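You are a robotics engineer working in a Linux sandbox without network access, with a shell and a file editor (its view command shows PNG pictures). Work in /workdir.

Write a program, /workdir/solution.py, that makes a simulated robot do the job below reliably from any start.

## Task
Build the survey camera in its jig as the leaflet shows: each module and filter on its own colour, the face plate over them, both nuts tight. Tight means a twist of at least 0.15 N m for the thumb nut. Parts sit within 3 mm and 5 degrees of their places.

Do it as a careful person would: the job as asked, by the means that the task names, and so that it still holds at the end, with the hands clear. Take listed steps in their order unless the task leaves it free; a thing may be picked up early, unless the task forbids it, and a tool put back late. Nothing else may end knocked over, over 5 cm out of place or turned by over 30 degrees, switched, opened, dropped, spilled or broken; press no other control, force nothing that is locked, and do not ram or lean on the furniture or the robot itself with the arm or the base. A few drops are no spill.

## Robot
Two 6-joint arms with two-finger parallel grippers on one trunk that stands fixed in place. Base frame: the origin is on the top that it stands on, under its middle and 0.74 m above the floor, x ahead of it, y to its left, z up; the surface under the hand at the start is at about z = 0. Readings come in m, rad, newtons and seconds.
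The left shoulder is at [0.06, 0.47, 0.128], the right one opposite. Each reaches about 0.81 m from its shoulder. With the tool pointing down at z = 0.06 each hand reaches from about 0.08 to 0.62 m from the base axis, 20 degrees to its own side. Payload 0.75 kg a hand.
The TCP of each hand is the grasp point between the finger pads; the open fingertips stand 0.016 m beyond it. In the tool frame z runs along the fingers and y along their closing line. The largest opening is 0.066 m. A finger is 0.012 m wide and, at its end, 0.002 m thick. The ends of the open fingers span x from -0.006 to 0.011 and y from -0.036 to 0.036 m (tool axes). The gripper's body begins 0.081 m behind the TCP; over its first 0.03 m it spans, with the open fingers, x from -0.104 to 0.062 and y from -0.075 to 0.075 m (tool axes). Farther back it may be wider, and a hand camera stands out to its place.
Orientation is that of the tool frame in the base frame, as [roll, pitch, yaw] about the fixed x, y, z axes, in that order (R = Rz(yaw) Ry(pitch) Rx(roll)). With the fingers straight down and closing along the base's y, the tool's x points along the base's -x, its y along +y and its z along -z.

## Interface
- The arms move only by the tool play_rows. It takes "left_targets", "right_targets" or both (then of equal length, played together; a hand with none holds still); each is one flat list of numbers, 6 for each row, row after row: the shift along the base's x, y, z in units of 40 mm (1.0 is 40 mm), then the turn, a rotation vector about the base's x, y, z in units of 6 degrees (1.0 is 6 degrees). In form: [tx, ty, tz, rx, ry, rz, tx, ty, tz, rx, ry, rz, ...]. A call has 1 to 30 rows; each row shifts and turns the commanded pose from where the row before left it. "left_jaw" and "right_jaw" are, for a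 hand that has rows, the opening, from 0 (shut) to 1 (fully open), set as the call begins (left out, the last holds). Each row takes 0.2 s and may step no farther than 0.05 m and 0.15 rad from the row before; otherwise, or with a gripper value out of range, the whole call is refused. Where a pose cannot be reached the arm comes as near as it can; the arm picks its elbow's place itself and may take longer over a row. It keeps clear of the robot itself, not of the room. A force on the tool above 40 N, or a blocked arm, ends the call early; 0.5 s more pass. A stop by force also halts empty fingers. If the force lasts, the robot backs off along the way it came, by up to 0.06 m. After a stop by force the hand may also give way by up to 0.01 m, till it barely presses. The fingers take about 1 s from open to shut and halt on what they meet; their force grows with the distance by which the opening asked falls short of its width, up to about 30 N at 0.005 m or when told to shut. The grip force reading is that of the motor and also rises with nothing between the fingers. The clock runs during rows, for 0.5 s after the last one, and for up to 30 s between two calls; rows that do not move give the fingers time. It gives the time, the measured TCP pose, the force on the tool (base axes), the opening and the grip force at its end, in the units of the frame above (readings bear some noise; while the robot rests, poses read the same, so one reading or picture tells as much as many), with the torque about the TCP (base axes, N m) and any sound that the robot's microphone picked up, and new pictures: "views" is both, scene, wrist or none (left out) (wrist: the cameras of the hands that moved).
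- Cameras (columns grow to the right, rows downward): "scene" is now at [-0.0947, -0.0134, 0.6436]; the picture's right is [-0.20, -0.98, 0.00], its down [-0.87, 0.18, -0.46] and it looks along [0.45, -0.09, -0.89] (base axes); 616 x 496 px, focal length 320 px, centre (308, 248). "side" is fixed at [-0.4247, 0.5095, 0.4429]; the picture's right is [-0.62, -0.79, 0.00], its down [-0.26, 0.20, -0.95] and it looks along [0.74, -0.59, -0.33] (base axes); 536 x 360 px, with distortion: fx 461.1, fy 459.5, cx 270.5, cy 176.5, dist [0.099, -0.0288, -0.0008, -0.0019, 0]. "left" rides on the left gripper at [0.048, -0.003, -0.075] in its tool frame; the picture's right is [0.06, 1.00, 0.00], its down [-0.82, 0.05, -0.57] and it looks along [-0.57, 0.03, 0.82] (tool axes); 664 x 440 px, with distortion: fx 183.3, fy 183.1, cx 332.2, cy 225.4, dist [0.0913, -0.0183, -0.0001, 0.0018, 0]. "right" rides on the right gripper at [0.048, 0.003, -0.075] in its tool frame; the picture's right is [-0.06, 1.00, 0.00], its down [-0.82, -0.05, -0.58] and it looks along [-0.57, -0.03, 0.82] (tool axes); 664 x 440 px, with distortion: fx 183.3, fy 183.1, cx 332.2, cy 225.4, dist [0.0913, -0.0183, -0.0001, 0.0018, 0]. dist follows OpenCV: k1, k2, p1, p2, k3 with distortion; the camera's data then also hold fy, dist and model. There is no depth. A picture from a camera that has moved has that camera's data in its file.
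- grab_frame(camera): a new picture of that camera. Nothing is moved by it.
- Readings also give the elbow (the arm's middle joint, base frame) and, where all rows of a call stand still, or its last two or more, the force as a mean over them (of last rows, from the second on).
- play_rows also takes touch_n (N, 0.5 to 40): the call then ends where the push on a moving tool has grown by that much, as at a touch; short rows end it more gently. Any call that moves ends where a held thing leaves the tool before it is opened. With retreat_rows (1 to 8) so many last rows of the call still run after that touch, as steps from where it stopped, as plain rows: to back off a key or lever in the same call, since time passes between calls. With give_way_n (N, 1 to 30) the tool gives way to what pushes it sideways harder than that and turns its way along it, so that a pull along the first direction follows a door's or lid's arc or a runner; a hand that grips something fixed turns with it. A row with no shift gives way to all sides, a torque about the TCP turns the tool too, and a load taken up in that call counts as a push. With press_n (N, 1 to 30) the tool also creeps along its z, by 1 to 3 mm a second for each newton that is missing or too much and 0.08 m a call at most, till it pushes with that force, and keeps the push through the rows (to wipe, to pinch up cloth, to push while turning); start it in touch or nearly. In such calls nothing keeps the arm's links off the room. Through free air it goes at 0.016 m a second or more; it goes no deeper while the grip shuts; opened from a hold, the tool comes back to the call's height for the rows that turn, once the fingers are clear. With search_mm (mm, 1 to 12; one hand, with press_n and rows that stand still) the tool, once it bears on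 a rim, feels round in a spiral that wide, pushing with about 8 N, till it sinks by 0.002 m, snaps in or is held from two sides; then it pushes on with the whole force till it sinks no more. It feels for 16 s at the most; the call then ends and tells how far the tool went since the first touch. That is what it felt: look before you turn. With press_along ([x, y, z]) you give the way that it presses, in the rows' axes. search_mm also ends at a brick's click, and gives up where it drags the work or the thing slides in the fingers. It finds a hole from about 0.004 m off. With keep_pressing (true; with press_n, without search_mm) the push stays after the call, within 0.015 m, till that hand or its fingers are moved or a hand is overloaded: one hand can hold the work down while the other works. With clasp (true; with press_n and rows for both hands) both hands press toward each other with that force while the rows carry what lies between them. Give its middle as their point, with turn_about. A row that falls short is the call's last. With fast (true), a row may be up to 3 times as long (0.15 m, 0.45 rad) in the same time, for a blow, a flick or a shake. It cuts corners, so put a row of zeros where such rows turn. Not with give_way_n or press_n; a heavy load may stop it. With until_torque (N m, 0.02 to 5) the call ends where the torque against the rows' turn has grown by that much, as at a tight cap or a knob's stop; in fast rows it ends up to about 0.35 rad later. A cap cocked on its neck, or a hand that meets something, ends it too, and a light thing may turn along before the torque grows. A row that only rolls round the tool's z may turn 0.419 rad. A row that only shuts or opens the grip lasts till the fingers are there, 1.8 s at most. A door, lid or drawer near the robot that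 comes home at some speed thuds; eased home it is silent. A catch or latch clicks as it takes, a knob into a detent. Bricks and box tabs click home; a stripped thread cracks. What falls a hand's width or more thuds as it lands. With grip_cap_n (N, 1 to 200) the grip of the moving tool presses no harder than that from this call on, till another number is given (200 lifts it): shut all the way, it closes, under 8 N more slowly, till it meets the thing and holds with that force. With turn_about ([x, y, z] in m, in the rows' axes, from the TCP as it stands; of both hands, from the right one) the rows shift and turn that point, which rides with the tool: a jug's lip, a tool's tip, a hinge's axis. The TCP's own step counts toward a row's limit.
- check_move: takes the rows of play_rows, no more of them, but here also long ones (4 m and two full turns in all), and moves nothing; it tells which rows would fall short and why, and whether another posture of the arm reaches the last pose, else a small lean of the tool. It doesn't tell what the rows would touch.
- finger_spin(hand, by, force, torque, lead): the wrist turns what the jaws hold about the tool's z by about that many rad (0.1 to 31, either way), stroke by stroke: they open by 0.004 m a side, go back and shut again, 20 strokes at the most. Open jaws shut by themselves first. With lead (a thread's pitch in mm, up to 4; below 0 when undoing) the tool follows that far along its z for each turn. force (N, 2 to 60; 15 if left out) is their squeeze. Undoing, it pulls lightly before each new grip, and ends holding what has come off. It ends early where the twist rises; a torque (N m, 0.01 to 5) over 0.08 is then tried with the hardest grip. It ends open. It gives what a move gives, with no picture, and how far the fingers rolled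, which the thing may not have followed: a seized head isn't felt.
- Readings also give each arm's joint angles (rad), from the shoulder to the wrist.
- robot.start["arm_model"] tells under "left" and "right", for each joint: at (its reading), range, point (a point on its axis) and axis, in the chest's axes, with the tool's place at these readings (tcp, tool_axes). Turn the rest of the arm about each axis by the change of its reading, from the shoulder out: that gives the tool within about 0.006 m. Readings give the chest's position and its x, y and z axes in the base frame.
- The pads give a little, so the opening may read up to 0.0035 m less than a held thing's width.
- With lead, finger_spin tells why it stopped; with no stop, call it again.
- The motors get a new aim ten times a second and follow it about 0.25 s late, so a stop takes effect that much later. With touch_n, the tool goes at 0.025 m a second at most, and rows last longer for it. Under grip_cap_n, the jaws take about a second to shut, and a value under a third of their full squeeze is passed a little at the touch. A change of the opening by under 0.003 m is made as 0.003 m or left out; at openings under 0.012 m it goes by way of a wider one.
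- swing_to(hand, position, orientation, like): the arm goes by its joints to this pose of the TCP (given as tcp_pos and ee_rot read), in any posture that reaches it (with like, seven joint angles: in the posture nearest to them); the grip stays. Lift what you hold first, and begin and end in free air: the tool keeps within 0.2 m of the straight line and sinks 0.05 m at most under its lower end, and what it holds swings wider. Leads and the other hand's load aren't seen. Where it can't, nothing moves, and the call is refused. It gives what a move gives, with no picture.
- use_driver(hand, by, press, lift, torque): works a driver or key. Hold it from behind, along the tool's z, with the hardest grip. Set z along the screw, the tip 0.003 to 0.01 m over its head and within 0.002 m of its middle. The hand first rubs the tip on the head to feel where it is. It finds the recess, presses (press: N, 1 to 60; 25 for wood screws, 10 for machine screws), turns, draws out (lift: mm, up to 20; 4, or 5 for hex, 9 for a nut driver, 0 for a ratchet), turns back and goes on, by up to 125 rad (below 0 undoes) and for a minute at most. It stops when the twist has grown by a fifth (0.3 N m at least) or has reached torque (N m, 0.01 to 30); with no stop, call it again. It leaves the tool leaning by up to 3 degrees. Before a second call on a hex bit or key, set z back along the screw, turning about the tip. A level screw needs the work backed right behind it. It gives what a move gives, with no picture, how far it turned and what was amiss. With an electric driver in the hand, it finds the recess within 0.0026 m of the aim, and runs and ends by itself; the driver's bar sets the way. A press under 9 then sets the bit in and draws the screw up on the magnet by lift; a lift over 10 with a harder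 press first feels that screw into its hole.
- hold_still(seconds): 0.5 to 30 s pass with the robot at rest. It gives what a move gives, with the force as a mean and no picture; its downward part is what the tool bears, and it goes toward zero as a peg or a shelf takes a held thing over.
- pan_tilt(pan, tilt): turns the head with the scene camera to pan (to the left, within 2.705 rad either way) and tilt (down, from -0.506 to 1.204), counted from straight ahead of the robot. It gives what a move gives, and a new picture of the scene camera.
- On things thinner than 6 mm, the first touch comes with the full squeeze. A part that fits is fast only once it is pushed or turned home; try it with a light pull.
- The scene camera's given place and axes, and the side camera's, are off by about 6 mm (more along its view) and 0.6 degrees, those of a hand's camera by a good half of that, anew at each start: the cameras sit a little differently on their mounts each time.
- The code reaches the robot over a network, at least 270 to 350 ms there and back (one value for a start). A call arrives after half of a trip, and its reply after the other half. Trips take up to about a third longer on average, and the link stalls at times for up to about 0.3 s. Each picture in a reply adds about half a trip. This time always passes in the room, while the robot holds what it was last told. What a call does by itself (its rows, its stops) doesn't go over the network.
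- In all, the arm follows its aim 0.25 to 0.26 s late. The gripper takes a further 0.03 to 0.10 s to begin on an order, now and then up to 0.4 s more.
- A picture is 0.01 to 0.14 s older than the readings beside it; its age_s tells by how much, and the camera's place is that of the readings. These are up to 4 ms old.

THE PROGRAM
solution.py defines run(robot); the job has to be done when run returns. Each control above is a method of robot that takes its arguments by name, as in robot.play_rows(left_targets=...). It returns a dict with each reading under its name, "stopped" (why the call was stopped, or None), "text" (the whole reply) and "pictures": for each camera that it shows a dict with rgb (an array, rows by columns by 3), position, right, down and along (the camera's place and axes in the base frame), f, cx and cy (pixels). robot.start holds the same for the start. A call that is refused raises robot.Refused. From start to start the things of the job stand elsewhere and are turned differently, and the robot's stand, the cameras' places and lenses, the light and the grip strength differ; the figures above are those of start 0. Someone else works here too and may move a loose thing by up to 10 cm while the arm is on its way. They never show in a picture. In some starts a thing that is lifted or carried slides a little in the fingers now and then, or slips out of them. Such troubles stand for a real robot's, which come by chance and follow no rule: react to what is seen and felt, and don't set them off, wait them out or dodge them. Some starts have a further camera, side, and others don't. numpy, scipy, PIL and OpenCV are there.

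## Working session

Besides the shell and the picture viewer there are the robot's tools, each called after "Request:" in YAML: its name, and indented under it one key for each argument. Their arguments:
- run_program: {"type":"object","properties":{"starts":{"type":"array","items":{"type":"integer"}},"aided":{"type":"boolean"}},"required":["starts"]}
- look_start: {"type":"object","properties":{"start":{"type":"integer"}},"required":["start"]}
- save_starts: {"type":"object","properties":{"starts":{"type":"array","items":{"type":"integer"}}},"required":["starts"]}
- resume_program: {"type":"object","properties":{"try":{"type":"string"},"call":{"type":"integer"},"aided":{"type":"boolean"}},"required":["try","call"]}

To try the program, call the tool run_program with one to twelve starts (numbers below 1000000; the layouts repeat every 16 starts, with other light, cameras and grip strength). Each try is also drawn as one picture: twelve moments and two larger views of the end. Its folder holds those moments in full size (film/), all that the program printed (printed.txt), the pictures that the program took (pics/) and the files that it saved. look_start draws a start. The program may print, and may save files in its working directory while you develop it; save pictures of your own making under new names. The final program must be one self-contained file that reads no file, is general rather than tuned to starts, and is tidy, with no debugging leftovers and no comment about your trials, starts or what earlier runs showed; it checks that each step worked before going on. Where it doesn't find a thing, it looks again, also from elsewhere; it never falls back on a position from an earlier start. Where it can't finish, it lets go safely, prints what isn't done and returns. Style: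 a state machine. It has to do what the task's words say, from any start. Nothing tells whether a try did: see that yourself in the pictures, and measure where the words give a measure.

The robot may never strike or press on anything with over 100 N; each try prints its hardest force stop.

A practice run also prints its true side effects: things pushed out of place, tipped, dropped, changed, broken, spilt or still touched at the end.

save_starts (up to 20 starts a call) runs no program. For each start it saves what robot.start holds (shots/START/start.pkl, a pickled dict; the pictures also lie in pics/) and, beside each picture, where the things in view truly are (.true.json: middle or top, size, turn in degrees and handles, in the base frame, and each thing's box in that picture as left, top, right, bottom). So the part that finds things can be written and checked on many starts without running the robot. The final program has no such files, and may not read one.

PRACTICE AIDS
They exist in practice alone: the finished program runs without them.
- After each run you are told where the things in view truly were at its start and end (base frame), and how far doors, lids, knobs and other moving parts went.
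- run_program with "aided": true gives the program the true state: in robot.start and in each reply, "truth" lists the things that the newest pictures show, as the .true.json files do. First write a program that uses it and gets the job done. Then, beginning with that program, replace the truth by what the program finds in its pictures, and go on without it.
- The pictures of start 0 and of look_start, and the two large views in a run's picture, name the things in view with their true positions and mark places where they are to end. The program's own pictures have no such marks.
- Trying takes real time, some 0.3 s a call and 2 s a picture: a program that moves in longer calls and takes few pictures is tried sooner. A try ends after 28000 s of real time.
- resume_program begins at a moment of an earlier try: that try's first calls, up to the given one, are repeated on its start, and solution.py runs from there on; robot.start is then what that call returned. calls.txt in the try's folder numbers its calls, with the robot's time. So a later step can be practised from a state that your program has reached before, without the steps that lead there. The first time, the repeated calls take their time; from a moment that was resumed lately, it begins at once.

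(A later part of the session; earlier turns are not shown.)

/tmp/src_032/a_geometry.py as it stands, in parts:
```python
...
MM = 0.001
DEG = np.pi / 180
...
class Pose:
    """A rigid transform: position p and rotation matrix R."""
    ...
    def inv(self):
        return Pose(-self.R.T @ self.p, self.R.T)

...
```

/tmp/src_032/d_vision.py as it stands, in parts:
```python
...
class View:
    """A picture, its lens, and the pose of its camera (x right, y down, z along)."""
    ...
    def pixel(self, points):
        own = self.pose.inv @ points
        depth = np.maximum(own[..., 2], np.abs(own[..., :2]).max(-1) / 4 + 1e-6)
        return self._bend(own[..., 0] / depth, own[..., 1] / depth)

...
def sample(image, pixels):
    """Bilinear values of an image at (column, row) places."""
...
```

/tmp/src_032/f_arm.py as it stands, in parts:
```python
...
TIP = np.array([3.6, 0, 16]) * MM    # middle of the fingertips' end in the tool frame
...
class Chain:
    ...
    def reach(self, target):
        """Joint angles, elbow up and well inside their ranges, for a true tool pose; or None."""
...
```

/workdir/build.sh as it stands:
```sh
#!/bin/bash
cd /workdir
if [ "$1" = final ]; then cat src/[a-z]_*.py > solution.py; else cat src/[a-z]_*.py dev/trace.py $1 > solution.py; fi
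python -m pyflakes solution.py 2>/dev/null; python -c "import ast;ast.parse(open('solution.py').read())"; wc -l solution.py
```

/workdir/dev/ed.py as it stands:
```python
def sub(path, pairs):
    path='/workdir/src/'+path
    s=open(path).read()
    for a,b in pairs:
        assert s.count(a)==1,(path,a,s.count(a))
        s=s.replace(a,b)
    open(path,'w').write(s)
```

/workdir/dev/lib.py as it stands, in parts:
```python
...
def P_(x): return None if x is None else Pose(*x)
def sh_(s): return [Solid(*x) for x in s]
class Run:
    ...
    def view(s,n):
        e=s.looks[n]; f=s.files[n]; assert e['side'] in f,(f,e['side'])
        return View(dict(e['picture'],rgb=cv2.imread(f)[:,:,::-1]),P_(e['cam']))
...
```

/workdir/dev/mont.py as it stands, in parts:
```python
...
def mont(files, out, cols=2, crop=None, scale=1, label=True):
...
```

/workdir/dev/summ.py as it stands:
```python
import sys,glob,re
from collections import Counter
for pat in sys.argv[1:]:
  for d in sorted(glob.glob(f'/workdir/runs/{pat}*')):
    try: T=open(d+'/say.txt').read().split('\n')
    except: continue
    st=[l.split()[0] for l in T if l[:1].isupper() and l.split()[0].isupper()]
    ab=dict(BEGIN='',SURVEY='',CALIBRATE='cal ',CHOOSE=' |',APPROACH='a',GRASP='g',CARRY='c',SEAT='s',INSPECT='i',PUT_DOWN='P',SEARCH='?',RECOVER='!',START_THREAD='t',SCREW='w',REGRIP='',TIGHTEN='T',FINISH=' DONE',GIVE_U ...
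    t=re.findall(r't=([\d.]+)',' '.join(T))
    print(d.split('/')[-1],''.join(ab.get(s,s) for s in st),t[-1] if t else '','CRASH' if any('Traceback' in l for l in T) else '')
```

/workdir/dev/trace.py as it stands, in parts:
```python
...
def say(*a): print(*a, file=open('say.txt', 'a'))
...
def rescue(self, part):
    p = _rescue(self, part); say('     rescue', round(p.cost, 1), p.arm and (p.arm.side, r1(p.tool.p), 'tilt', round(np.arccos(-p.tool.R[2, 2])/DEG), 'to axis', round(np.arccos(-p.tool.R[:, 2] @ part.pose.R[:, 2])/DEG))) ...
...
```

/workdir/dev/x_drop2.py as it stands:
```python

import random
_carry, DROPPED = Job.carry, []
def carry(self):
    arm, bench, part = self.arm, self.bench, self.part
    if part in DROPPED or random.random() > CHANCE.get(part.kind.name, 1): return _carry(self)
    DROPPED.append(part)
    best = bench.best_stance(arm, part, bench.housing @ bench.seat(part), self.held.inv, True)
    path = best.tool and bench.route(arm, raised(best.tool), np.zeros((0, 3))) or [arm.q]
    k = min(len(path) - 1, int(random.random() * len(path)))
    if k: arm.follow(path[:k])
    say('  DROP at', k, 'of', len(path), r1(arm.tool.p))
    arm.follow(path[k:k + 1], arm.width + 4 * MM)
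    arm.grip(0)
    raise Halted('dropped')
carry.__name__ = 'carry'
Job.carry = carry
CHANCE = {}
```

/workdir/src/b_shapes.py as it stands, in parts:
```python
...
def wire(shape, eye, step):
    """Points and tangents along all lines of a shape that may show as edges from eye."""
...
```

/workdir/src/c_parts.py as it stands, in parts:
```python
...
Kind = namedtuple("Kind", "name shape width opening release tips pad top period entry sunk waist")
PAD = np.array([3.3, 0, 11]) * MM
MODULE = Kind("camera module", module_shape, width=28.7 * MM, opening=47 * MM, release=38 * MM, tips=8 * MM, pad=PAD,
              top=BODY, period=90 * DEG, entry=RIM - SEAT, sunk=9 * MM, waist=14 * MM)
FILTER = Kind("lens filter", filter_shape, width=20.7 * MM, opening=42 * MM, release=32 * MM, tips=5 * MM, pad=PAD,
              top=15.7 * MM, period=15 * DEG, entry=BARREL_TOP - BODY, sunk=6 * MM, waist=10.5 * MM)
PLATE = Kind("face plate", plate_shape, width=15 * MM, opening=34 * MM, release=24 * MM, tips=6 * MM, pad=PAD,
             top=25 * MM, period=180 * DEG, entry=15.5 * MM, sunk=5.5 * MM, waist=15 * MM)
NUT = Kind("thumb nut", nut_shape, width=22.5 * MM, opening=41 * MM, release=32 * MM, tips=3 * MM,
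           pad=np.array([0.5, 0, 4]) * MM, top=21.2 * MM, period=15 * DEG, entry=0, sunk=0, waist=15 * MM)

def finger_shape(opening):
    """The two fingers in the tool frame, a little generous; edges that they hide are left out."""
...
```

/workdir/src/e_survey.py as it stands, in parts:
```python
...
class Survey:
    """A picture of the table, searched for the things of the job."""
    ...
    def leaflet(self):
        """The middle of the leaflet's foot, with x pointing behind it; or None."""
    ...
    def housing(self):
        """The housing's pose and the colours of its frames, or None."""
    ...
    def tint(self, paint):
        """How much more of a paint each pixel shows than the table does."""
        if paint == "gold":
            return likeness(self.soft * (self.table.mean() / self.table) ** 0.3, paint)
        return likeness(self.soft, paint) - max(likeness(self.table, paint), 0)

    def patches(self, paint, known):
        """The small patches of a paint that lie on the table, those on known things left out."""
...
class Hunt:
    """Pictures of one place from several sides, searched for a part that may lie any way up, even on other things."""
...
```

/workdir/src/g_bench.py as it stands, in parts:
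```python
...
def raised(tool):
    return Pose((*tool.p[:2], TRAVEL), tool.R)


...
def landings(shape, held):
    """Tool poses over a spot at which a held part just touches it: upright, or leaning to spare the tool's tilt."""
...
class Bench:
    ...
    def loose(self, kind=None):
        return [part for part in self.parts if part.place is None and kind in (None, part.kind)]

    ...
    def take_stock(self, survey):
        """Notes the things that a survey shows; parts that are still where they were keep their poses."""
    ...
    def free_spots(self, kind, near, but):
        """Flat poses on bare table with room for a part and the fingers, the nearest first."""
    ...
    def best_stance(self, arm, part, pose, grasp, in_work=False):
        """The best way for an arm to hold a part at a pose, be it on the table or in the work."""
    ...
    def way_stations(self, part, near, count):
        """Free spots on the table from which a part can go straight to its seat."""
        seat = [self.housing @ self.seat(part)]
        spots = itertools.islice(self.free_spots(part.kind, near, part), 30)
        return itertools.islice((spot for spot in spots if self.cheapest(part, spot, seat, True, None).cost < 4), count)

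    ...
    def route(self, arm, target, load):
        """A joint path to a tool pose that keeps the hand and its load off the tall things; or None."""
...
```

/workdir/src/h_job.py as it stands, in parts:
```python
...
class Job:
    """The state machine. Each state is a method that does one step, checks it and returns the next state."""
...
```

```bash
cd /workdir/dev && python - <<'EOF'
from ed import sub
sub('c_parts.py',[('PAD = np.array([3.3, 0, 11]) * MM','PAD = (3.3 * MM, 0, 11 * MM)'),('pad=np.array([0.5, 0, 4]) * MM','pad=(0.5 * MM, 0, 4 * MM)')])
EOF
cat >> lib.py <<'EOF'
def job_from(R, call=None, name=None):
    st=[e for e in R.L if e['tag']=='state' and (e['call']==call if call else e['name']==name)]; s=st[-1 if call else 0]['snap']
    pic=dict(rgb=np.zeros((2,2,3)),f=1,cx=0,cy=0,right=X,down=Y,along=Z,position=(0,0,0))
    class Rb: start=dict(R.L[0]['start'],pictures=dict(left=pic,right=pic))
    j=Job(Rb); b=j.bench
    for a,t in zip(j.arms,s['arms']): a.aim,a.q,a.chain.errors,a.given_mount=t['aim'],t['q'],t['errors'],P_(t['mount'])
    j.arm=j.arms[s['arm']]; j.part=None if s['part'] is None else b.parts[s['part']]; j.held,j.goal=P_(s['held']),P_(s['goal'])
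    b.home,b.housing,b.frames,b.leaflet=P_(s['home']),P_(s['housing']),s['frames'],P_(s['leaflet'])
    b.bare=[e['bare'] for e in R.L if e['tag']=='bare'][-1]
    for p,(pose,rough,place) in zip(b.parts,s['parts']): p.pose,p.rough,p.place=P_(pose),rough,P_(place)
    return j
EOF
cat > t4.py <<'EOF'
from lib import *
import time
rng=np.random.default_rng(1)
for name in ['032_start67','032_start81']:
  R=Run(name); j=job_from(R,name='choose'); b=j.bench
  for k,lean in [(0,90),(1,90),(2,90),(3,122),(0,180),(1,90),(9,90),(10,180),(9,90)]:
    part=b.parts[k]; old=part.pose
    Rm=Rotation.from_euler('ZYZ',(rng.uniform(0,6.28),lean*DEG,0)).as_matrix(); pts=wire(part.shape,Z,.003)[0]
    part.pose=Pose((*old.p[:2],-(pts@Rm.T)[:,2].min()),Rm)
    t0=time.time(); p=b.rescue(part); t1=time.time()
    if p.arm:
        held=p.tool.inv@part.pose; arm=p.arm; arm.q=arm.chain.reach(raised(p.tool))
        spots=[*b.way_stations(part,arm.tool.p,1),*b.way_stations(part,b.housing.p*(.6,0,0),6),*itertools.islice(b.free_spots(part.kind,arm.tool.p,part),30)]; t2=time.time()
        st=(b.best_stance(arm,part,s,g) for g in landings(part.shape,held) for s in spots)
        tool=next((x.tool for x in st if x.tool),None); t3=time.time()
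        path=tool and b.route(arm,raised(tool),held@pts)
        print(part,lean,np.round(old.p[:2],2),'cost %.1f'%p.cost,arm.side,'tilt',round(np.arccos(-p.tool.R[2,2])/DEG),'tip z %.1f'%((p.tool@TIP)[2]*1e3),'->',tool and ('tilt',round(np.arccos(-tool.R[2,2])/DEG),'lean',round((tool@held).lean/DEG),np.round(tool.p,3),'tip z %.1f'%((tool@TIP)[2]*1e3)),'path',path and len(path),'%.1f %.1f %.1f'%(t1-t0,t2-t1,t3-t2))
    else: print(part,lean,'none',t1-t0)
    part.pose=old
EOF
python t4.py
```

```text
red camera module 90 [0.18 0.32] cost 13.3 left tilt 16 tip z 9.9 -> ('tilt', 43, 'lean', 63, array([0.117, 0.315, 0.025]), 'tip z 15.9') path 5 0.4 0.6 0.7
green camera module 90 [0.15 0.21] cost 5.6 left tilt 48 tip z 11.0 -> ('tilt', 42, 'lean', 0, array([0.21, 0.17, 0.02]), 'tip z 10.5') path 31 0.1 0.5 0.0
blue camera module 90 [0.32 0.13] cost 6.4 left tilt 40 tip z 10.6 -> ('tilt', 43, 'lean', 7, array([0.315, 0.187, 0.021]), 'tip z 12.2') path 19 0.2 0.6 0.7
purple camera module 122 [0.45 0.04] cost 16.3 left tilt 8 tip z 13.8 -> ('tilt', 43, 'lean', 87, array([0.405, 0.071, 0.021]), 'tip z 11.9') path 61 0.0 0.6 0.5
red camera module 180 [0.18 0.32] cost 18.1 left tilt 48 tip z 19.2 -> ('tilt', 43, 'lean', 89, array([0.221, 0.27 , 0.021]), 'tip z 11.4') path 46 0.0 0.6 0.7
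green camera module 90 [0.15 0.21] cost 7.3 left tilt 24 tip z 10.2 -> ('tilt', 50, 'lean', 16, array([0.107, 0.24 , 0.027]), 'tip z 14.0') path 15 0.2 0.5 0.0
gold thumb nut 90 [0.4  0.31] cost 6.0 left tilt 40 tip z 8.0 -> ('tilt', 50, 'lean', 0, array([ 0.126, -0.   ,  0.025]), 'tip z 11.6') path 32 0.2 2.9 0.1
gold thumb nut 180 [0.13 0.12] cost 22.2 left tilt 48 tip z 5.6 -> ('tilt', 36, 'lean', 96, array([0.087, 0.075, 0.019]), 'tip z 8.7') path 55 2.9 1.3 4.5
gold thumb nut 90 [0.4  0.31] cost 7.8 left tilt 24 tip z 7.2 -> ('tilt', 50, 'lean', 16, array([ 0.122, -0.   ,  0.026]), 'tip z 12.9') path 15 0.3 2.8 0.1
red camera module 90 [0.28 0.53] cost 5.3 left tilt 40 tip z 11.0 -> ('tilt', 50, 'lean', 0, array([0.315, 0.486, 0.024]), 'tip z 10.6') path 30 0.1 0.4 0.0
green camera module 90 [0.43 0.45] cost 6.1 left tilt 40 tip z 10.6 -> ('tilt', 43, 'lean', 7, array([0.443, 0.39 , 0.021]), 'tip z 12.2') path 27 0.2 0.3 0.6
blue camera module 90 [0.28 0.28] cost 7.0 left tilt 40 tip z 10.6 -> ('tilt', 43, 'lean', 7, array([0.233, 0.255, 0.021]), 'tip z 12.2') path 16 0.2 0.3 0.8
purple camera module 122 [0.44 0.29] cost 11.4 left tilt 24 tip z 14.3 -> ('tilt', 50, 'lean', 48, array([ 0.214, -0.015,  0.03 ]), 'tip z 16.8') path 29 0.2 0.5 0.1
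red camera module 180 [0.28 0.53] cost 18.5 left tilt 40 tip z 19.2 -> ('tilt', 50, 'lean', 90, array([0.315, 0.472, 0.024]), 'tip z 11.2') path 30 0.1 0.4 0.0
green camera module 90 [0.43 0.45] cost 6.6 left tilt 40 tip z 11.0 -> ('tilt', 50, 'lean', 0, array([0.39 , 0.501, 0.024]), 'tip z 10.6') path 44 0.2 0.3 0.0
gold thumb nut 90 [0.33 0.35] cost 8.8 left tilt 16 tip z 6.8 -> ('tilt', 43, 'lean', 31, array([0.284, 0.373, 0.022]), 'tip z 13.0') path 25 0.3 0.8 1.9
gold thumb nut 180 [0.08 0.11] cost 22.4 left tilt 48 tip z 5.6 -> ('tilt', 36, 'lean', 96, array([ 0.212, -0.013,  0.019]), 'tip z 8.7') path 40 2.6 1.1 4.1
gold thumb nut 90 [0.33 0.35] cost 8.8 left tilt 24 tip z 10.0 -> ('tilt', 43, 'lean', 23, array([0.285, 0.368, 0.024]), 'tip z 14.3') path 19 0.3 0.7 1.8
```

```bash
cd /workdir && ./build.sh dev/x_drop2.py
```

```text
1983 solution.py
```

Request:
run_program:
  starts: [87,88,89,90]
  aided: true

```text
start 87: the program ran to its end; ended at 1807 s after 662 calls; force stops 0; side effects: none; picture: runs/035_start87/film.png
truly, at the start (base frame, m): blue camera module middle [0.382, 0.364, 0.02], turned 126.0 degrees; blue lens filter middle [0.286, -0.304, 0.009], turned 17.0 degrees; green camera module middle [0.38, 0.058, 0.02], turned 2.0 degrees; green lens filter middle [0.263, -0.102, 0.009], turned 28.0 degrees; red camera module middle [0.418, 0.199, 0.02], turned -20.0 degrees; red lens filter middle [0.352, 0.16, 0.009], turned 158.0 degrees; purple camera module middle [0.276, 0.168, 0.02], turned -119.0 degrees; purple lens filter middle [0.322, -0.204, 0.009], turned 146.0 degrees; face plate middle [0.045, -0.153, 0.013], turned -152.0 degrees; thumb nut middle [0.196, 0.296, 0.011], turned 160.0 degrees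; thumb nut middle [0.095, 0.248, 0.011], turned -97.0 degrees; tablet computer middle [0.613, -0.5, 0.004], turned -86.0 degrees; torch middle [0.613, 0.54, 0.022], turned -94.0 degrees
truly, at the end (base frame, m): blue camera module middle [0.263, 0.045, 0.036], turned 179.0 degrees; blue lens filter middle [0.263, 0.044, 0.052], turned -39.0 degrees; green camera module middle [0.264, -0.005, 0.036], turned 0.0 degrees; green lens filter middle [0.263, -0.005, 0.052], turned 9.0 degrees; red camera module middle [0.213, 0.044, 0.036], turned -90.0 degrees; red lens filter middle [0.214, 0.044, 0.052], turned 103.0 degrees; purple camera module middle [0.214, -0.006, 0.036], turned -180.0 degrees; purple lens filter middle [0.215, -0.006, 0.052], turned -146.0 degrees; face plate middle [0.153, -0.04, 0.028], turned -78.0 degrees; thumb nut middle [0.196, 0.296, 0.011], turned 160.0 degrees; thumb nut middle [0.095, 0.248, 0.011], turned -97.0 degrees; torch middle [0.613, 0.54, 0.022], turned -94.0 degrees; tablet computer middle [0.613, -0.5, 0.004], turned -86.0 degrees
Stopped: the black face plate was not found. Not done: black face plate, gold thumb nut, gold thumb nut
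visits to trouble states: {'recover': 10, 'search': 18, 'retrieve': 8, 'put_down': 7}

start 88: the program ran to its end; ended at 1134 s after 439 calls; force stops 0; side effects: none; picture: runs/035_start88/film.png
truly, at the start (base frame, m): blue camera module middle [0.296, 0.213, 0.02], turned -125.0 degrees; blue lens filter middle [0.357, -0.131, 0.009], turned 92.0 degrees; green camera module middle [0.309, 0.298, 0.02], turned -106.0 degrees; green lens filter middle [0.397, 0.025, 0.009], turned 44.0 degrees; red camera module middle [0.185, 0.047, 0.02], turned 90.0 degrees; red lens filter middle [0.47, -0.023, 0.009], turned 0.0 degrees; purple camera module middle [0.083, 0.255, 0.02], turned 140.0 degrees; purple lens filter middle [0.149, -0.222, 0.009], turned 126.0 degrees; face plate middle [0.346, -0.387, 0.013], turned -24.0 degrees; thumb nut middle [0.285, 0.142, 0.011], turned -81.0 degrees; thumb nut middle [0.207, 0.226, 0.011], turned -16.0 degrees; camera housing middle [0.288, 0.02, 0.032], turned -90.0 degrees; leaflet middle [0.614, -0.061, 0.133], turned -95.0 degrees; torch middle [0.663, 0.54, 0.022], turned -94.0 degrees
truly, at the end (base frame, m): blue camera module middle [0.313, 0.046, 0.036], turned -180.0 degrees; blue lens filter middle [0.312, 0.046, 0.052], turned -159.0 degrees; green camera module middle [0.313, -0.004, 0.036], turned -90.0 degrees; green lens filter middle [0.397, 0.025, 0.009], turned 44.0 degrees; red camera module middle [0.262, 0.045, 0.036], turned -180.0 degrees; red lens filter middle [0.502, -0.011, 0.013], turned 112.0 degrees; purple camera module middle [0.263, -0.005, 0.036], turned -180.0 degrees; purple lens filter middle [0.263, -0.005, 0.052], turned 132.0 degrees;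 face plate middle [0.346, -0.387, 0.013], turned -24.0 degrees; thumb nut middle [0.285, 0.142, 0.011], turned -81.0 degrees; thumb nut middle [0.207, 0.226, 0.011], turned -16.0 degrees; torch middle [0.663, 0.54, 0.022], turned -94.0 degrees; tablet computer middle [0.663, -0.5, 0.004], turned -86.0 degrees
Stopped: the red lens filter was not found. Not done: red lens filter, green lens filter, black face plate, gold thumb nut, gold thumb nut
visits to trouble states: {'recover': 7, 'search': 15, 'retrieve': 2, 'put_down': 2}

start 89: the program ran to its end; ended at 1283 s after 444 calls; force stops 0; side effects: none; picture: runs/035_start89/film.png
truly, at the start (base frame, m): blue camera module middle [0.4, 0.108, 0.02], turned 99.0 degrees; blue lens filter middle [0.164, 0.084, 0.009], turned 86.0 degrees; green camera module middle [0.334, 0.272, 0.02], turned -77.0 degrees; green lens filter middle [0.264, -0.184, 0.009], turned 44.0 degrees; red camera module middle [0.319, 0.181, 0.02], turned -162.0 degrees; red lens filter middle [0.213, -0.101, 0.009], turned -151.0 degrees; purple camera module middle [0.415, 0.302, 0.02], turned 29.0 degrees; purple lens filter middle [0.273, -0.106, 0.009], turned 5.0 degrees; face plate middle [0.276, -0.393, 0.013], turned 170.0 degrees; thumb nut middle [0.196, 0.167, 0.011], turned -120.0 degrees; thumb nut middle [0.396, 0.179, 0.011], turned 171.0 degrees; camera housing middle [0.288, 0.02, 0.032], turned -90.0 degrees; leaflet middle [0.635, -0.096, 0.133], turned -103.0 degrees
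truly, at the end (base frame, m): blue camera module middle [0.313, 0.045, 0.036], turned 0.0 degrees; blue lens filter middle [0.313, 0.045, 0.052], turned -105.0 degrees; green camera module middle [0.312, -0.005, 0.036], turned -91.0 degrees; green lens filter middle [0.264, -0.184, 0.009], turned 44.0 degrees; red camera module middle [0.262, 0.045, 0.036], turned 0.0 degrees; red lens filter middle [0.057, 0.073, 0.009], turned 23.0 degrees; purple camera module middle [0.262, -0.005, 0.036], turned -91.0 degrees; purple lens filter middle [0.273, -0.106, 0.009], turned 5.0 degrees; face plate middle [0.276, -0.393, 0.013], turned 170.0 degrees; thumb nut middle [0.203, 0.177, 0.011], turned -108.0 degrees; thumb nut middle [0.396, 0.179, 0.011], turned 171.0 degrees; torch middle [0.663, 0.54, 0.022], turned -94.0 degrees; tablet computer middle [0.663, -0.5, 0.004], turned -86.0 degrees
Stopped: the red lens filter was not found. Not done: red lens filter, green lens filter, purple lens filter, black face plate, gold thumb nut, gold thumb nut
visits to trouble states: {'recover': 6, 'search': 13, 'retrieve': 6, 'put_down': 5}

start 90: the program ran to its end; ended at 1028 s after 369 calls; force stops 0; side effects: none; picture: runs/035_start90/film.png
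truly, at the start (base frame, m): blue camera module middle [0.3, 0.259, 0.02], turned -95.0 degrees; blue lens filter middle [0.186, 0.109, 0.009], turned -63.0 degrees; green camera module middle [0.45, 0.226, 0.02], turned -87.0 degrees; green lens filter middle [0.321, -0.047, 0.009], turned -144.0 degrees; red camera module middle [0.435, 0.123, 0.02], turned -3.0 degrees; red lens filter middle [0.1, -0.052, 0.009], turned 82.0 degrees; purple camera module middle [0.424, 0.454, 0.02], turned -165.0 degrees; purple lens filter middle [0.074, -0.182, 0.009], turned -10.0 degrees; face plate middle [0.392, -0.271, 0.013], turned -116.0 degrees; thumb nut middle [0.026, 0.314, 0.011], turned 121.0 degrees; thumb nut middle [0.236, 0.265, 0.011], turned -95.0 degrees; camera housing middle [0.288, 0.07, 0.032], turned -90.0 degrees; leaflet middle [0.613, -0.037, 0.133], turned -97.0 degrees
truly, at the end (base frame, m): blue camera module middle [0.314, 0.094, 0.036], turned 90.0 degrees; blue lens filter middle [0.104, 0.108, 0.009], turned -22.0 degrees; green camera module middle [0.313, 0.045, 0.036], turned -180.0 degrees; green lens filter middle [0.321, -0.047, 0.009], turned -144.0 degrees; red camera module middle [0.264, 0.094, 0.036], turned -90.0 degrees; red lens filter middle [0.1, -0.052, 0.009], turned 82.0 degrees; purple camera module middle [0.264, 0.045, 0.036], turned 91.0 degrees; purple lens filter middle [0.074, -0.182, 0.009], turned -10.0 degrees; face plate middle [0.392, -0.271, 0.013], turned -116.0 degrees; thumb nut middle [0.026, 0.314, 0.011], turned 121.0 degrees; thumb nut middle [0.236, 0.265, 0.011], turned -95.0 degrees; tablet computer middle [0.663, -0.45, 0.004], turned -86.0 degrees; camera housing middle [0.289, 0.07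, 0.032], turned -90.0 degrees; torch middle [0.663, 0.59, 0.022], turned -94.0 degrees
Stopped: the blue lens filter was not found. Not done: red lens filter, green lens filter, blue lens filter, purple lens filter, black face plate, gold thumb nut, gold thumb nut
visits to trouble states: {'search': 12, 'recover': 5, 'retrieve': 3, 'put_down': 3}
```

```bash
cd /workdir; python dev/summ.py 035; cat > dev/rec.sh <<'EOF'
#!/bin/bash
# condensed story of recoveries
awk '/DROP|^RETRIEVE|rescue|hunt|locate|^RECOVER|^GIVE_UP|^PUT_DOWN/ {print prev_look; prev_look=""; print} /^EXAMINE/{ex=1} /^(APPROACH|RETRIEVE|INSPECT|REGRIP|SEARCH)/{ex=0} /look#/ && ex {prev_look=$0}' /workdir/runs/$1*/say.txt | grep -v '^$' | sed -E 's/ cpu=[0-9]+//; s/ w=[0-9.]+ tool \[[^]]*\]//; s/array//g; s/ +/ /g' | cut -c1-170 | grep -v "RECOVER.*dropped"
EOF
chmod +x dev/rec.sh; dev/rec.sh 035_start90; dev/rec.sh 035_start88 | tail -32
```

```text
035_start87 cal  |ag!?eagcsi |ag!??eeUPeagcsi |ag!?eagcsi |ag!?eU!?eUPeagcsi |ag!??eeUPeUPeagcsi |ag!?eUPeagcsi |ag!?eUPeUPeagcsi |ag!?eagcsi |ag!??e???e?? GAVE UP 1803.0 
035_start88 cal  |ag!?eaga?eagcsi |ag!?eagcsi |ag!?eUPeagcsi |ag!??eeUPeagcsi |ag!?eagcsi |ag!?eagcsi |ag!??e?e??e?e? GAVE UP 1127.8 
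035_start89 cal  |ag!?eagcsi |ag!?eUPeagcPea?eagcsi |ag!?eUeeUPeagcsi |ag!?eeUPeagcsi |ag!?eUeUPeagcsi |ag!?e?e?e?e?e?e? GAVE UP 1277.1 
035_start90 cal  |aga?eag!?eUPeagcsi |ag!?eagcsi |ag!?eUPeagcsi |ag!?eUPeagcsi |ag!?e?e?e?e?e?e? GAVE UP 1016.3 
 look#15 c44 t=128.7 truth [([433, 514, 20], -167.0, 0)]
 locate [452.3 534.9 14. ] [441.9 520.1 10.6]
 hunt (([443.8, 521.1, 22. ]), 'lean', 7, 'clear', np.float64(1.5), ([ 952., 1105.]))
 DROP at 13 of 17 [310.6 161.1 106.4]
 look#20 c66 t=191.9 truth [([388, 199, 15], 38.0, 90)]
 locate [410.2 206.7 14. ] [402.5 202.5 20.2]
 hunt (([398.3, 207.3, 15.5]), 'lean', 92, 'clear', np.float64(0.2), ([1068., 1167.]))
RETRIEVE purple camera module left c66 t=191.9 
 rescue 7.9 ('left', ([399.7, 204.7, 27. ]), 'tilt', 24, 'to axis', 68)
PUT_DOWN purple camera module left c71 t=212.5 
 look#24 c85 t=253.2 truth [([395, 206, 20], 90.0, 0)]
 locate [405. 204.2 18.8] [405. 212.8 10. ]
 hunt (([404.6, 213.3, 19.9]), 'lean', 5, 'clear', np.float64(-0.2), ([ 944., 1066.]))
 DROP at 1 of 29 [308.3 260.6 110.5]
 look#36 c133 t=365.3 truth [([301, 253, 20], -80.0, 0)]
 locate [310.9 264.1 14. ] [311.5 260.5 9.8]
 hunt (([311.4, 260.6, 20.2]), 'lean', 1, 'clear', np.float64(1.4), ([1055., 1159.]))
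 DROP at 6 of 8 [365.4 99. 105.1]
 look#49 c181 t=479.9 truth [([404, 97, 15], -21.0, 90)]
 locate [420.9 102.7 14. ] [412.2 98.1 19.6]
 hunt (([414.6, 104.2, 14.8]), 'lean', 94, 'clear', np.float64(-0.8), ([1039., 1186.]))
RETRIEVE green camera module left c181 t=479.9 
 rescue 7.6 ('left', ([413.7, 103. , 26.1]), 'tilt', 32, 'to axis', 62)
PUT_DOWN green camera module left c188 t=503.3 
 look#53 c202 t=547.4 truth [([411, 68, 20], 180.0, 0)]
 locate [420. 70.5 18. ] [421.8 74. 9.8]
 hunt (([421.7, 75.3, 19.2]), 'lean', 3, 'clear', np.float64(-0.1), ([ 940., 1092.]))
 DROP at 6 of 14 [370.7 117.9 108. ]
 look#66 c251 t=663.0 truth [([411, 110, 15], 43.0, 90)]
 locate [426. 122.8 14. ] [416.8 122.1 18.8]
 hunt (([421.1, 117.2, 14.7]), 'lean', 91, 'clear', np.float64(-0.3), ([1243., 1319.]))
RETRIEVE red camera module left c251 t=663.0 
 rescue 8.8 ('left', ([421.6, 117.1, 25.3]), 'tilt', 8, 'to axis', 83)
PUT_DOWN red camera module left c256 t=682.8 
 look#70 c270 t=724.8 truth [([409, 71, 20], -91.0, 0)]
 locate [420. 67.3 19.7] [419.8 78.2 10.5]
 hunt (([418.8, 78.5, 20.4]), 'lean', 3, 'clear', np.float64(1.1), ([1024., 1234.]))
 DROP at 6 of 32 [218.3 112.5 108.1]
 look#82 c315 t=832.8 truth [([104, 108, 9], -22.0, 0)]
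 locate [108.6 115.1 10.5] [118.2 120.5 7. ]
 hunt None
 look#85 c322 t=862.9 truth [([104, 108, 9], -22.0, 0)]
 locate [298.5 77.3 60.9] None
 look#91 c336 t=906.4 truth [([104, 108, 9], -22.0, 0)]
 locate [111.9 118.1 10.5] [119.4 119.9 7. ]
 hunt None
 look#94 c346 t=944.3 truth [([104, 108, 9], -22.0, 0)]
 locate [108.6 115.1 10.5] [119. 120. 7.]
 hunt None
 look#97 c353 t=972.7 truth [([104, 108, 9], -22.0, 0)]
 locate [298.5 77.3 60.9] None
 look#103 c367 t=1016.3 truth [([104, 108, 9], -22.0, 0)]
 locate [112.2 118.4 10.5] [119.2 119.4 7. ]
 hunt None
GIVE_UP blue lens filter left c367 t=1016.3 the blue lens filter was not found
RETRIEVE blue camera module left c155 t=394.6 
 rescue 6.6 ('left', ([404.8, 126.6, 25.4]), 'tilt', 32, 'to axis', 57)
PUT_DOWN blue camera module left c161 t=418.9 
 look#48 c174 t=455.6 truth [([406, 116, 20], 0.0, 0)]
 locate [405. 116.6 17.1] [406.3 118.6 8.8]
 hunt (([406.3, 119.1, 18.7]), 'lean', 0, 'clear', np.float64(0.3), ([ 917., 1070.]))
 DROP at 24 of 28 [251.5 46.7 107. ]
 look#60 c223 t=576.8 truth [([254, 48, 49], -64.0, 0)]
 locate [289. 21.6 64. ] [267.9 41.7 32. ]
 look#63 c230 t=602.5 truth [([254, 48, 49], -64.0, 0)]
 locate [267.9 41.7 32. ] [265.4 40.9 29.7]
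 hunt (([254.8, 47.5, 50.1]), 'lean', 6, 'clear', np.float64(1.4), ([ 923., 1085.]))
RETRIEVE red camera module left c230 t=602.5 
 rescue 1.5 ('left', ([256.7, 44.2, 56.7]), 'tilt', 2, 'to axis', 6)
PUT_DOWN red camera module left c235 t=623.1 
 look#67 c250 t=667.9 truth [([180, -15, 20], -1.0, 0)]
 locate [180. -15. 14.] [181.3 -17.1 10.7]
 hunt (([180.9, -15.8, 20.6]), 'lean', 5, 'clear', np.float64(0.5), ([1029., 1205.]))
 DROP at 3 of 9 [ 189.7 -148.8 107.1]
 look#80 c302 t=790.7 truth [([189, -149, 9], 130.0, 0)]
 locate [ 187.3 -145.7 10.5] [ 192.5 -149.2 10.7]
 hunt (([ 192.5, -149.2, 9.6]), 'lean', 0, 'clear', np.float64(0.5), ([1037., 1072.]))
 DROP at 14 of 19 [327.3 0.9 106.2]
 look#94 c353 t=901.6 truth [([446, -31, 11], -170.0, 7)]
 locate [440.3 -30.4 10.5] [446.3 -28.6 12.7]
 hunt (([447.8, -27. , 9.7]), 'lean', 4, 'clear', np.float64(-1.2), ([1018., 1053.]))
 DROP at 10 of 19 [361.8 17.1 112. ]
 look#106 c403 t=1017.9 truth [([502, -11, 13], 112.0, 105)]
 locate [288.9 21.4 60.2] None
 look#114 c426 t=1090.7 truth [([502, -11, 13], 112.0, 105)]
 locate [288.9 21.4 60.2] None
GIVE_UP red lens filter right c438 t=1127.8 the red lens filter was not found
```

```bash
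cd /workdir && dev/rec.sh 035_start89 | tail -62 | cut -c1-140; dev/rec.sh 035_start87 | tail -9; cd dev; cat >> lib.py <<'EOF'
def hunt_of(R,e):
    S=[Survey(R.view(n),[(finger_shape(R.looks[n]['width']),P_(R.looks[n]['tool']))]) for n in e['pics']]
    kind=next(k for k in (MODULE,FILTER,PLATE,NUT) if k.name in e['part'])
    return Hunt(S,kind,e['part'].split()[0],[(sh_(a),P_(b)) for a,b in e['known']])
def crop(v,c,r,size=200):
    p=v.pixel(np.array(c)); half=183*r/np.linalg.norm(v.pose.p-c); s=size/2/half
    M=np.array([[s,0,size/2-s*p[0]],[0,s,size/2-s*p[1]]])
    return cv2.warpAffine((255*(v.rgb[:,:,::-1]/255)**.75).astype(np.uint8),M,(size,size),flags=cv2.INTER_CUBIC)
EOF
cat > t5.py <<'EOF'
from lib import *
ims=[]
for name,tag,r in (('035_start90','hunt',.04),('035_start89','hunt',.04),('035_start87','locate',.2)):
    R=Run(name); E=[e for e in R.L if e['tag']==tag]; e=E[-1]
    H=hunt_of(R,e); c=e['centre'] if e['centre'] is not None else e['near']
    ims+=[crop(s.view,c,r,330) for s in H.surveys]; ims+=[ims[0]*0]*(3-len(H.surveys))
    print(name,e['part'],c,[s.table for s in H.surveys],[float(sample(s.tint(H.mark),s.view.pixel(c))) for s in H.surveys])
mont(ims,'/workdir/view/a.png',3)
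EOF
python t5.py
```

```text
 rescue 7.6 ('left', ([326.2, 233.3, 25.3]), 'tilt', 48, 'to axis', 45)
PUT_DOWN green camera module left c99 t=272.1 
 look#30 c113 t=319.1 truth [([278, 227, 20], -179.0, 0)]
 locate [271.7 240. 15.7] [272.5 238.6 9.5]
 hunt (([272.1, 239.4, 20.9]), 'lean', 5, 'clear', np.float64(0.9), ([ 659., 1024.]))
PUT_DOWN green camera module left c123 t=346.6 
 look#37 c136 t=384.7 truth [([277, 227, 20], 180.0, 0)]
 locate [270. 240. 14.] [272. 236.6 9. ]
 hunt (([272.2, 238.3, 20.4]), 'lean', 8, 'clear', np.float64(-0.4), ([ 655., 1024.]))
 look#41 c146 t=423.5 truth [([277, 227, 20], 180.0, 0)]
 locate [270.9 242.1 14. ] [271.9 237.7 9.3]
 hunt (([271.3, 238.6, 20.1]), 'lean', 4, 'clear', np.float64(0.4), ([ 653., 1026.]))
 DROP at 8 of 17 [284.6 126.5 106.8]
 look#53 c188 t=529.3 truth [([353, 188, 15], 93.0, 90)]
 locate [360.7 205.8 14. ] [353.3 199.9 20.4]
 hunt (([346.9, 199.4, 16.2]), 'lean', 92, 'clear', np.float64(-1.2), ([1003., 1225.]))
RETRIEVE red camera module left c188 t=529.3 
 rescue 9.7 ('left', ([343.9, 201.2, 24.9]), 'tilt', 27, 'to axis', 68)
 look#56 c201 t=577.3 truth [([337, 267, 15], 93.0, 90)]
 locate [351.3 199.4 16.4] [343.9 290.2 10. ]
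 look#59 c208 t=604.0 truth [([337, 267, 15], 93.0, 90)]
 locate [343.9 290.2 10. ] [337.8 279.1 21.1]
 hunt (([331.9, 279. , 16.5]), 'lean', 91, 'clear', np.float64(-1.2), ([ 933., 1205.]))
RETRIEVE red camera module left c208 t=604.0 
 rescue 10.6 ('left', ([330.1, 281.2, 26. ]), 'tilt', 21, 'to axis', 75)
PUT_DOWN red camera module left c213 t=623.2 
 look#63 c227 t=668.2 truth [([278, 272, 20], -1.0, 0)]
 locate [263.9 285. 19. ] [273.7 283.5 9.6]
 hunt (([273.1, 284.8, 22. ]), 'lean', 7, 'clear', np.float64(1.5), ([ 768., 1225.]))
 DROP at 22 of 27 [325.5 69.7 109.1]
 look#75 c271 t=778.7 truth [([331, 63, 49], -120.0, 0)]
 locate [353.2 78.4 14. ] [314.6 88. 41.6]
 look#78 c278 t=805.3 truth [([331, 63, 49], -120.0, 0)]
 locate [314.6 88. 41.6] [338.7 75.8 44.3]
 hunt (([324.2, 75.8, 47.7]), 'lean', 0, 'clear', np.float64(0.6), ([585., 761.]))
RETRIEVE blue camera module left c278 t=805.3 
 rescue 1.7 ('left', ([322.6, 72.9, 54.3]), 'tilt', 0, 'to axis', 0)
PUT_DOWN blue camera module left c285 t=827.5 
 look#82 c298 t=864.7 truth [([413, 47, 20], -179.0, 0)]
 locate [405. 60. 14.] [401.5 64.6 12.9]
 hunt (([406.5, 59.6, 18.3]), 'lean', 0, 'clear', np.float64(-0.1), ([ 930., 1047.]))
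 DROP at 6 of 10 [248.5 75. 105.6]
 look#94 c342 t=974.3 truth [([185, 149, 12], -166.0, 104)]
 locate [178.6 162.6 10.5] [178.8 158.3 11.7]
 hunt (([178.1, 162. , 11.9]), 'lean', 105, 'clear', np.float64(-0.3), ([720., 825.]))
RETRIEVE blue lens filter left c342 t=974.3 
 rescue 17.6 ('left', ([168.6, 163.6, 28.2]), 'tilt', 37, 'to axis', 84)
 look#97 c355 t=1021.5 truth [([194, 152, 13], -166.0, 105)]
 locate [177.2 162.9 11.6] [188.2 159.5 11.2]
 hunt (([186.9, 165. , 11.9]), 'lean', 103, 'clear', np.float64(-3.8), ([639., 716.]))
RETRIEVE blue lens filter left c355 t=1021.5 
 rescue 17.0 ('left', ([179.6, 162.7, 29.8]), 'tilt', 48, 'to axis', 65)
PUT_DOWN blue lens filter left c361 t=1043.2 
 look#101 c374 t=1084.5 truth [([139, 152, 9], 52.0, 0)]
 locate [131.4 163.4 15.1] [137.1 164.7 8.1]
 hunt (([133.2, 164.7, 8.6]), 'lean', 4, 'clear', np.float64(-1.4), ([ 706., 1014.]))
 DROP at 10 of 14 [238.5 18.6 110.6]
 look#113 c421 t=1204.1 truth [([57, 73, 9], 23.0, 0)]
 locate [280.3 33.3 60.5] None
 look#119 c436 t=1254.8 truth [([57, 73, 9], 23.0, 0)]
 locate [280.3 33.3 60.5] None
GIVE_UP red lens filter left c443 t=1277.1 the red lens filter was not found
 look#138 c561 t=1526.7 truth [([344, 146, 9], 139.0, 0)]
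 locate [345.5 144.1 10.5] [347.7 144.6 10. ]
 hunt (([347.8, 144.6, 8. ]), 'lean', 1, 'clear', np.float64(-1.5), ([1084., 1130.]))
 DROP at 8 of 10 [205.7 -15.3 103.5]
 look#151 c614 t=1656.7 truth [([153, -40, 28], -78.0, 21)]
 locate [243.4 16.2 65.4] None
 look#162 c643 t=1746.8 truth [([153, -40, 28], -78.0, 21)]
 locate [243.4 16.2 65.4] None
GIVE_UP black face plate right c661 t=1803.0 the black face plate was not found
035_start90 blue lens filter [0.1192 0.1194 0.007 ] [array([103.9579, 132.1967, 161.3159], dtype=float32), array([104.0076, 132.7612, 161.5376], dtype=float32), array([110.5309, 137.9938, 166.9633], dtype=float32)] [0.4845154861439661, 0.5086089608628737, 0.3959125790025027]
035_start89 blue lens filter [0.1371 0.1647 0.0081] [array([ 75.3592, 107.6783, 147.7148], dtype=float32), array([ 81.9117, 118.0074, 160.4261], dtype=float32), array([ 78.7278, 109.5474, 148.2074], dtype=float32)] [0.49891710527118116, 0.40751304795380827, 0.2371525764587604]
035_start87 black face plate [0.2434 0.0162 0.0654] [array([136.7972, 174.3153, 212.7285], dtype=float32), array([141.4408, 178.4753, 218.3658], dtype=float32), array([129.6449, 163.6078, 200.1055], dtype=float32)] [-0.1, -0.1, 0.009344996055814658]
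```

View /workdir/view/a.png

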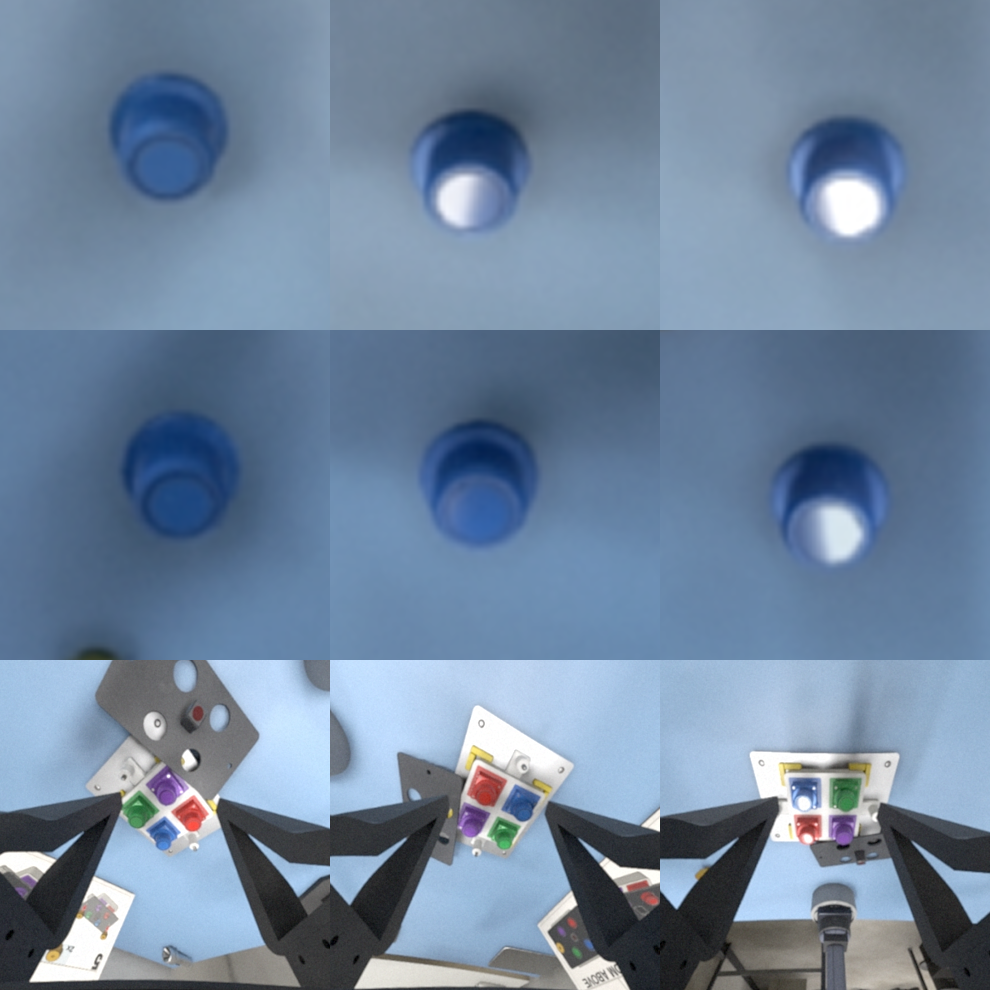

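```bash
cd /workdir && grep -A12 "^RETRIEVE blue lens filter left c342" runs/035_start89/say.txt | cut -c1-200 | head -8; echo; grep -B6 -A2 "^RECOVER" runs/035_start87/say.txt | grep -v "^--" | grep -B6 -A2 "^RECOVER.*cpu=[0-9]* [^d]" | cut -c1-220; echo; awk '/^CARRY green camera module/{n++} n>=1' runs/035_start89/say.txt | head -48 | cut -c1-160 | grep -v "locate\|hunt"
```

```text
RETRIEVE blue lens filter left c342 t=974.3 cpu=122 
     rescue 17.6 ('left', array([168.6, 163.6,  28.2]), 'tilt', 37, 'to axis', 84)
   grip t=988.7 w=0.0 g=14.4 tz=0.16 q5=-1.805 lag5=1  
   grip t=990.6 w=41.6 g=0.0 tz=0.1 q5=-1.806 lag5=2  
EXAMINE blue lens filter left c347 t=990.6 cpu=124 
   look#95 c351 t=1007.1 w=65.5 tool [142.5 128.4 106.4] truth [([194, 152, 13], -166.0, 105)]
   look#96 c353 t=1014.3 w=65.5 tool [160.1 209.2 109. ] truth [([194, 152, 13], -166.0, 105)]
   look#97 c355 t=1021.5 w=65.5 tool [226.2 160.1 106.8] truth [([194, 152, 13], -166.0, 105)]

   look#58 c218 t=575.3 w=65.9 tool [416.1  30.2 108.7] truth [([358, 24, 21], 90.0, 90)]
     locate [367.3  21.8  14. ] [358.1  22.7  20.4]
     hunt (array([364. ,  22.2,  18.9]), 'lean', 90, 'clear', np.float64(-1.5), array([1096., 1240.]))
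RETRIEVE green camera module left c218 t=575.3 cpu=71 
     rescue 16.7 ('left', array([362.9,  28.8,  30.7]), 'tilt', 37, 'to axis', 90)
   grip t=603.0 w=0.0 g=18.7 tz=-0.02 q5=0.112 lag5=-2 stopped in row 2 (left hand): the held thing left the tool; the commanded pose is now the measured one 
RECOVER green camera module left c225 t=603.0 cpu=71 stopped in row 2 (left hand): the held thing left the tool; the commanded pose is now the measured one
SEARCH green camera module left c227 t=606.5 cpu=71 
EXAMINE green camera module left c229 t=611.5 cpu=72 

CARRY green camera module left c122 t=345.6 cpu=40 
   look#33 c123 t=346.6 w=28.8 tool [271.6 237.  106.1] truth [([277, 229, 101], -179.0, 1)]
     fit sight_held module:gre 0.53 89 d [ 0.   1.2  0.1 -6.5 -0.5  9.6] at [271.6 241.7  82.2] lean 0.1
     slide module:gre 0.55 [-0.  0. -2.  0.]
     fit sight_held module:gre 0.53 89 d [-0.   1.3  0.2 -3.6  1.   9.1] at [271.6 241.8  82.3] lean 0.0
     fit sight_held module:gre 0.52 88 d [ 0.   1.2  2.2 -4.8  0.7  8.9] at [271.6 241.8  82.3] lean 0.0
PUT_DOWN green camera module left c123 t=346.6 cpu=40 
   look#34 c126 t=353.4 w=28.8 tool [270.2 236.1  45.7] truth [([276, 228, 41], -179.0, 0)]
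     fit sight_held module:gre 0.75 127 d [ 0.3  1.3 -0.   5.  -7.4 11.5] at [270.6 240.9  21.6] lean 0.7
   grip t=359.6 w=46.7 g=0.1 tz=-0.01 q5=-0.716 lag5=-4  
EXAMINE green camera module left c130 t=362.3 cpu=41 
   look#35 c132 t=370.1 w=65.8 tool [252.1 195.3 107.8] truth [([277, 227, 20], 180.0, 0)]
   look#36 c134 t=377.3 w=65.8 tool [237.9 275.6 110.5] truth [([277, 227, 20], 180.0, 0)]
   look#37 c136 t=384.7 w=65.8 tool [317.3 256.1 106.7] truth [([277, 227, 20], 180.0, 0)]
APPROACH green camera module left c136 t=384.7 cpu=49 
   look#38 c138 t=396.4 w=46.7 tool [273.3 232.2 109.4] truth [([277, 227, 20], 180.0, 0)]
     slide module:gre 0.67 [-2.  2.  0.  0.]
     fit sight_loose module:gre 0.59 98 d [-0.1  0.8  1.  -6.7 -1.4  0.6] at [271.2 238.9   1. ] lean 0.4
     slide module:red 0.69 [ 2. -2.  0.  0.]
     fit sight_loose module:red 0.89 75 d [-2.1  1.6 -0.  -1.4 -0.1  4.9] at [312.8 192.2  -0.1] lean 0.1
     slide nut:gol -inf [0. 0. 0. 0.]
     fit sight_loose nut:gol 0.00 0 d [0. 0. 0. 0. 0. 0.] at [192.  182.9   0. ] lean 0.0
SEARCH green camera module left c138 t=396.4 cpu=50 
EXAMINE green camera module left c140 t=401.7 cpu=50 
   look#39 c142 t=408.9 w=65.8 tool [250.3 197.  105.8] truth [([277, 227, 20], 180.0, 0)]
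   look#40 c144 t=416.2 w=65.8 tool [237.9 277.  110.5] truth [([277, 227, 20], 180.0, 0)]
   look#41 c146 t=423.5 w=65.8 tool [318.2 256.7 107.2] truth [([277, 227, 20], 180.0, 0)]
APPROACH green camera module left c146 t=423.5 cpu=58 
   look#42 c148 t=433.1 w=46.7 tool [268.6 236.5 107.9] truth [([277, 227, 20], 180.0, 0)]
     slide module:gre 0.61 [-2.  2.  0.  0.]
     fit sight_loose module:gre 0.71 116 d [ 0.8 -0.1  0.7 -2.2 16.8 50.6] at [270.5 239.2   0.7] lean 1.0
     slide module:red 0.66 [0. 0. 0. 0.]
     fit sight_loose module:red 0.74 109 d [-0.4  0.7  1.4  1.2  0.8 -2.4] at [312.4 193.    1.3] lean 0.1
     slide nut:gol 0.94 [-2. -6.  0.  0.]
     fit sight_loose nut:gol 1.00 12 d [-0.2  2.8  0.  -1.2  0.8 -0. ] at [189.8 179.6   0. ] lean 0.1
GRASP green camera module left c148 t=433.1 cpu=59 
   look#43 c151 t=439.7 w=46.7 tool [266.2 240.1  66.4] truth [([277, 227, 20], 180.0, 0)]
     slide module:gre 0.63 [0. 0. 0. 0.]
     fit sight_loose module:gre 0.64 112 d [0.5 0.2 0.  0.1 9.  2.9] at [271.  239.4   0.7] lean 0.5
   grip t=445.7 w=28.8 g=28.9 tz=0.01 q5=-2.274 lag5=-10  
CARRY green camera module left c155 t=448.4 cpu=59 
   look#44 c156 t=449.5 w=28.8 tool [267.8 239.1 107.5] truth [([277, 226, 102], 180.0, 0)]
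     fit sight_held module:gre 0.79 132 d [ 0.2  0.1 -0.3  8.4 -1.9 -9.1] at [271.  239.2  82.9] lean 0.5
SEAT green camera module left c157 t=454.3 cpu=59 
```

```bash
cd /workdir/dev && cat > t6.py <<'EOF'
from lib import *
R=Run('035_start88'); j=job_from(R,name='give_up'); b=j.bench
E=[e for e in R.L if e['tag']=='scene']; F=sorted((f for f in glob.glob(R.dir+'/pics/*scene.png') if not os.path.basename(f).startswith('000_')),key=lambda f:int(os.path.basename(f).split('_')[0]))
print(len(E),len(F)); ims=[]
for e,f in list(zip(E,F))[-4:]:
    v=View(dict(e['picture'],rgb=cv2.imread(f)[:,:,::-1])); s=Survey(v)
    b.take_stock(s); print([(str(p),None if p.pose is None else p.pose.p.round(3)) for p in b.loose() if p.paint=='red'], s.patches('red',[]), b.leaflet.p)
    ims.append(crop(v,np.array([.502,-.011,.01]),.25,330))
mont(ims,'/workdir/view/a.png',4)
EOF
python t6.py
```

```text
19 19
[('red lens filter', None)] [] [ 0.516 -0.051  0.   ]
[('red lens filter', None)] [] [ 0.516 -0.051  0.   ]
[('red lens filter', None)] [] [ 0.516 -0.051  0.   ]
[('red lens filter', None)] [] [ 0.516 -0.051  0.   ]
```

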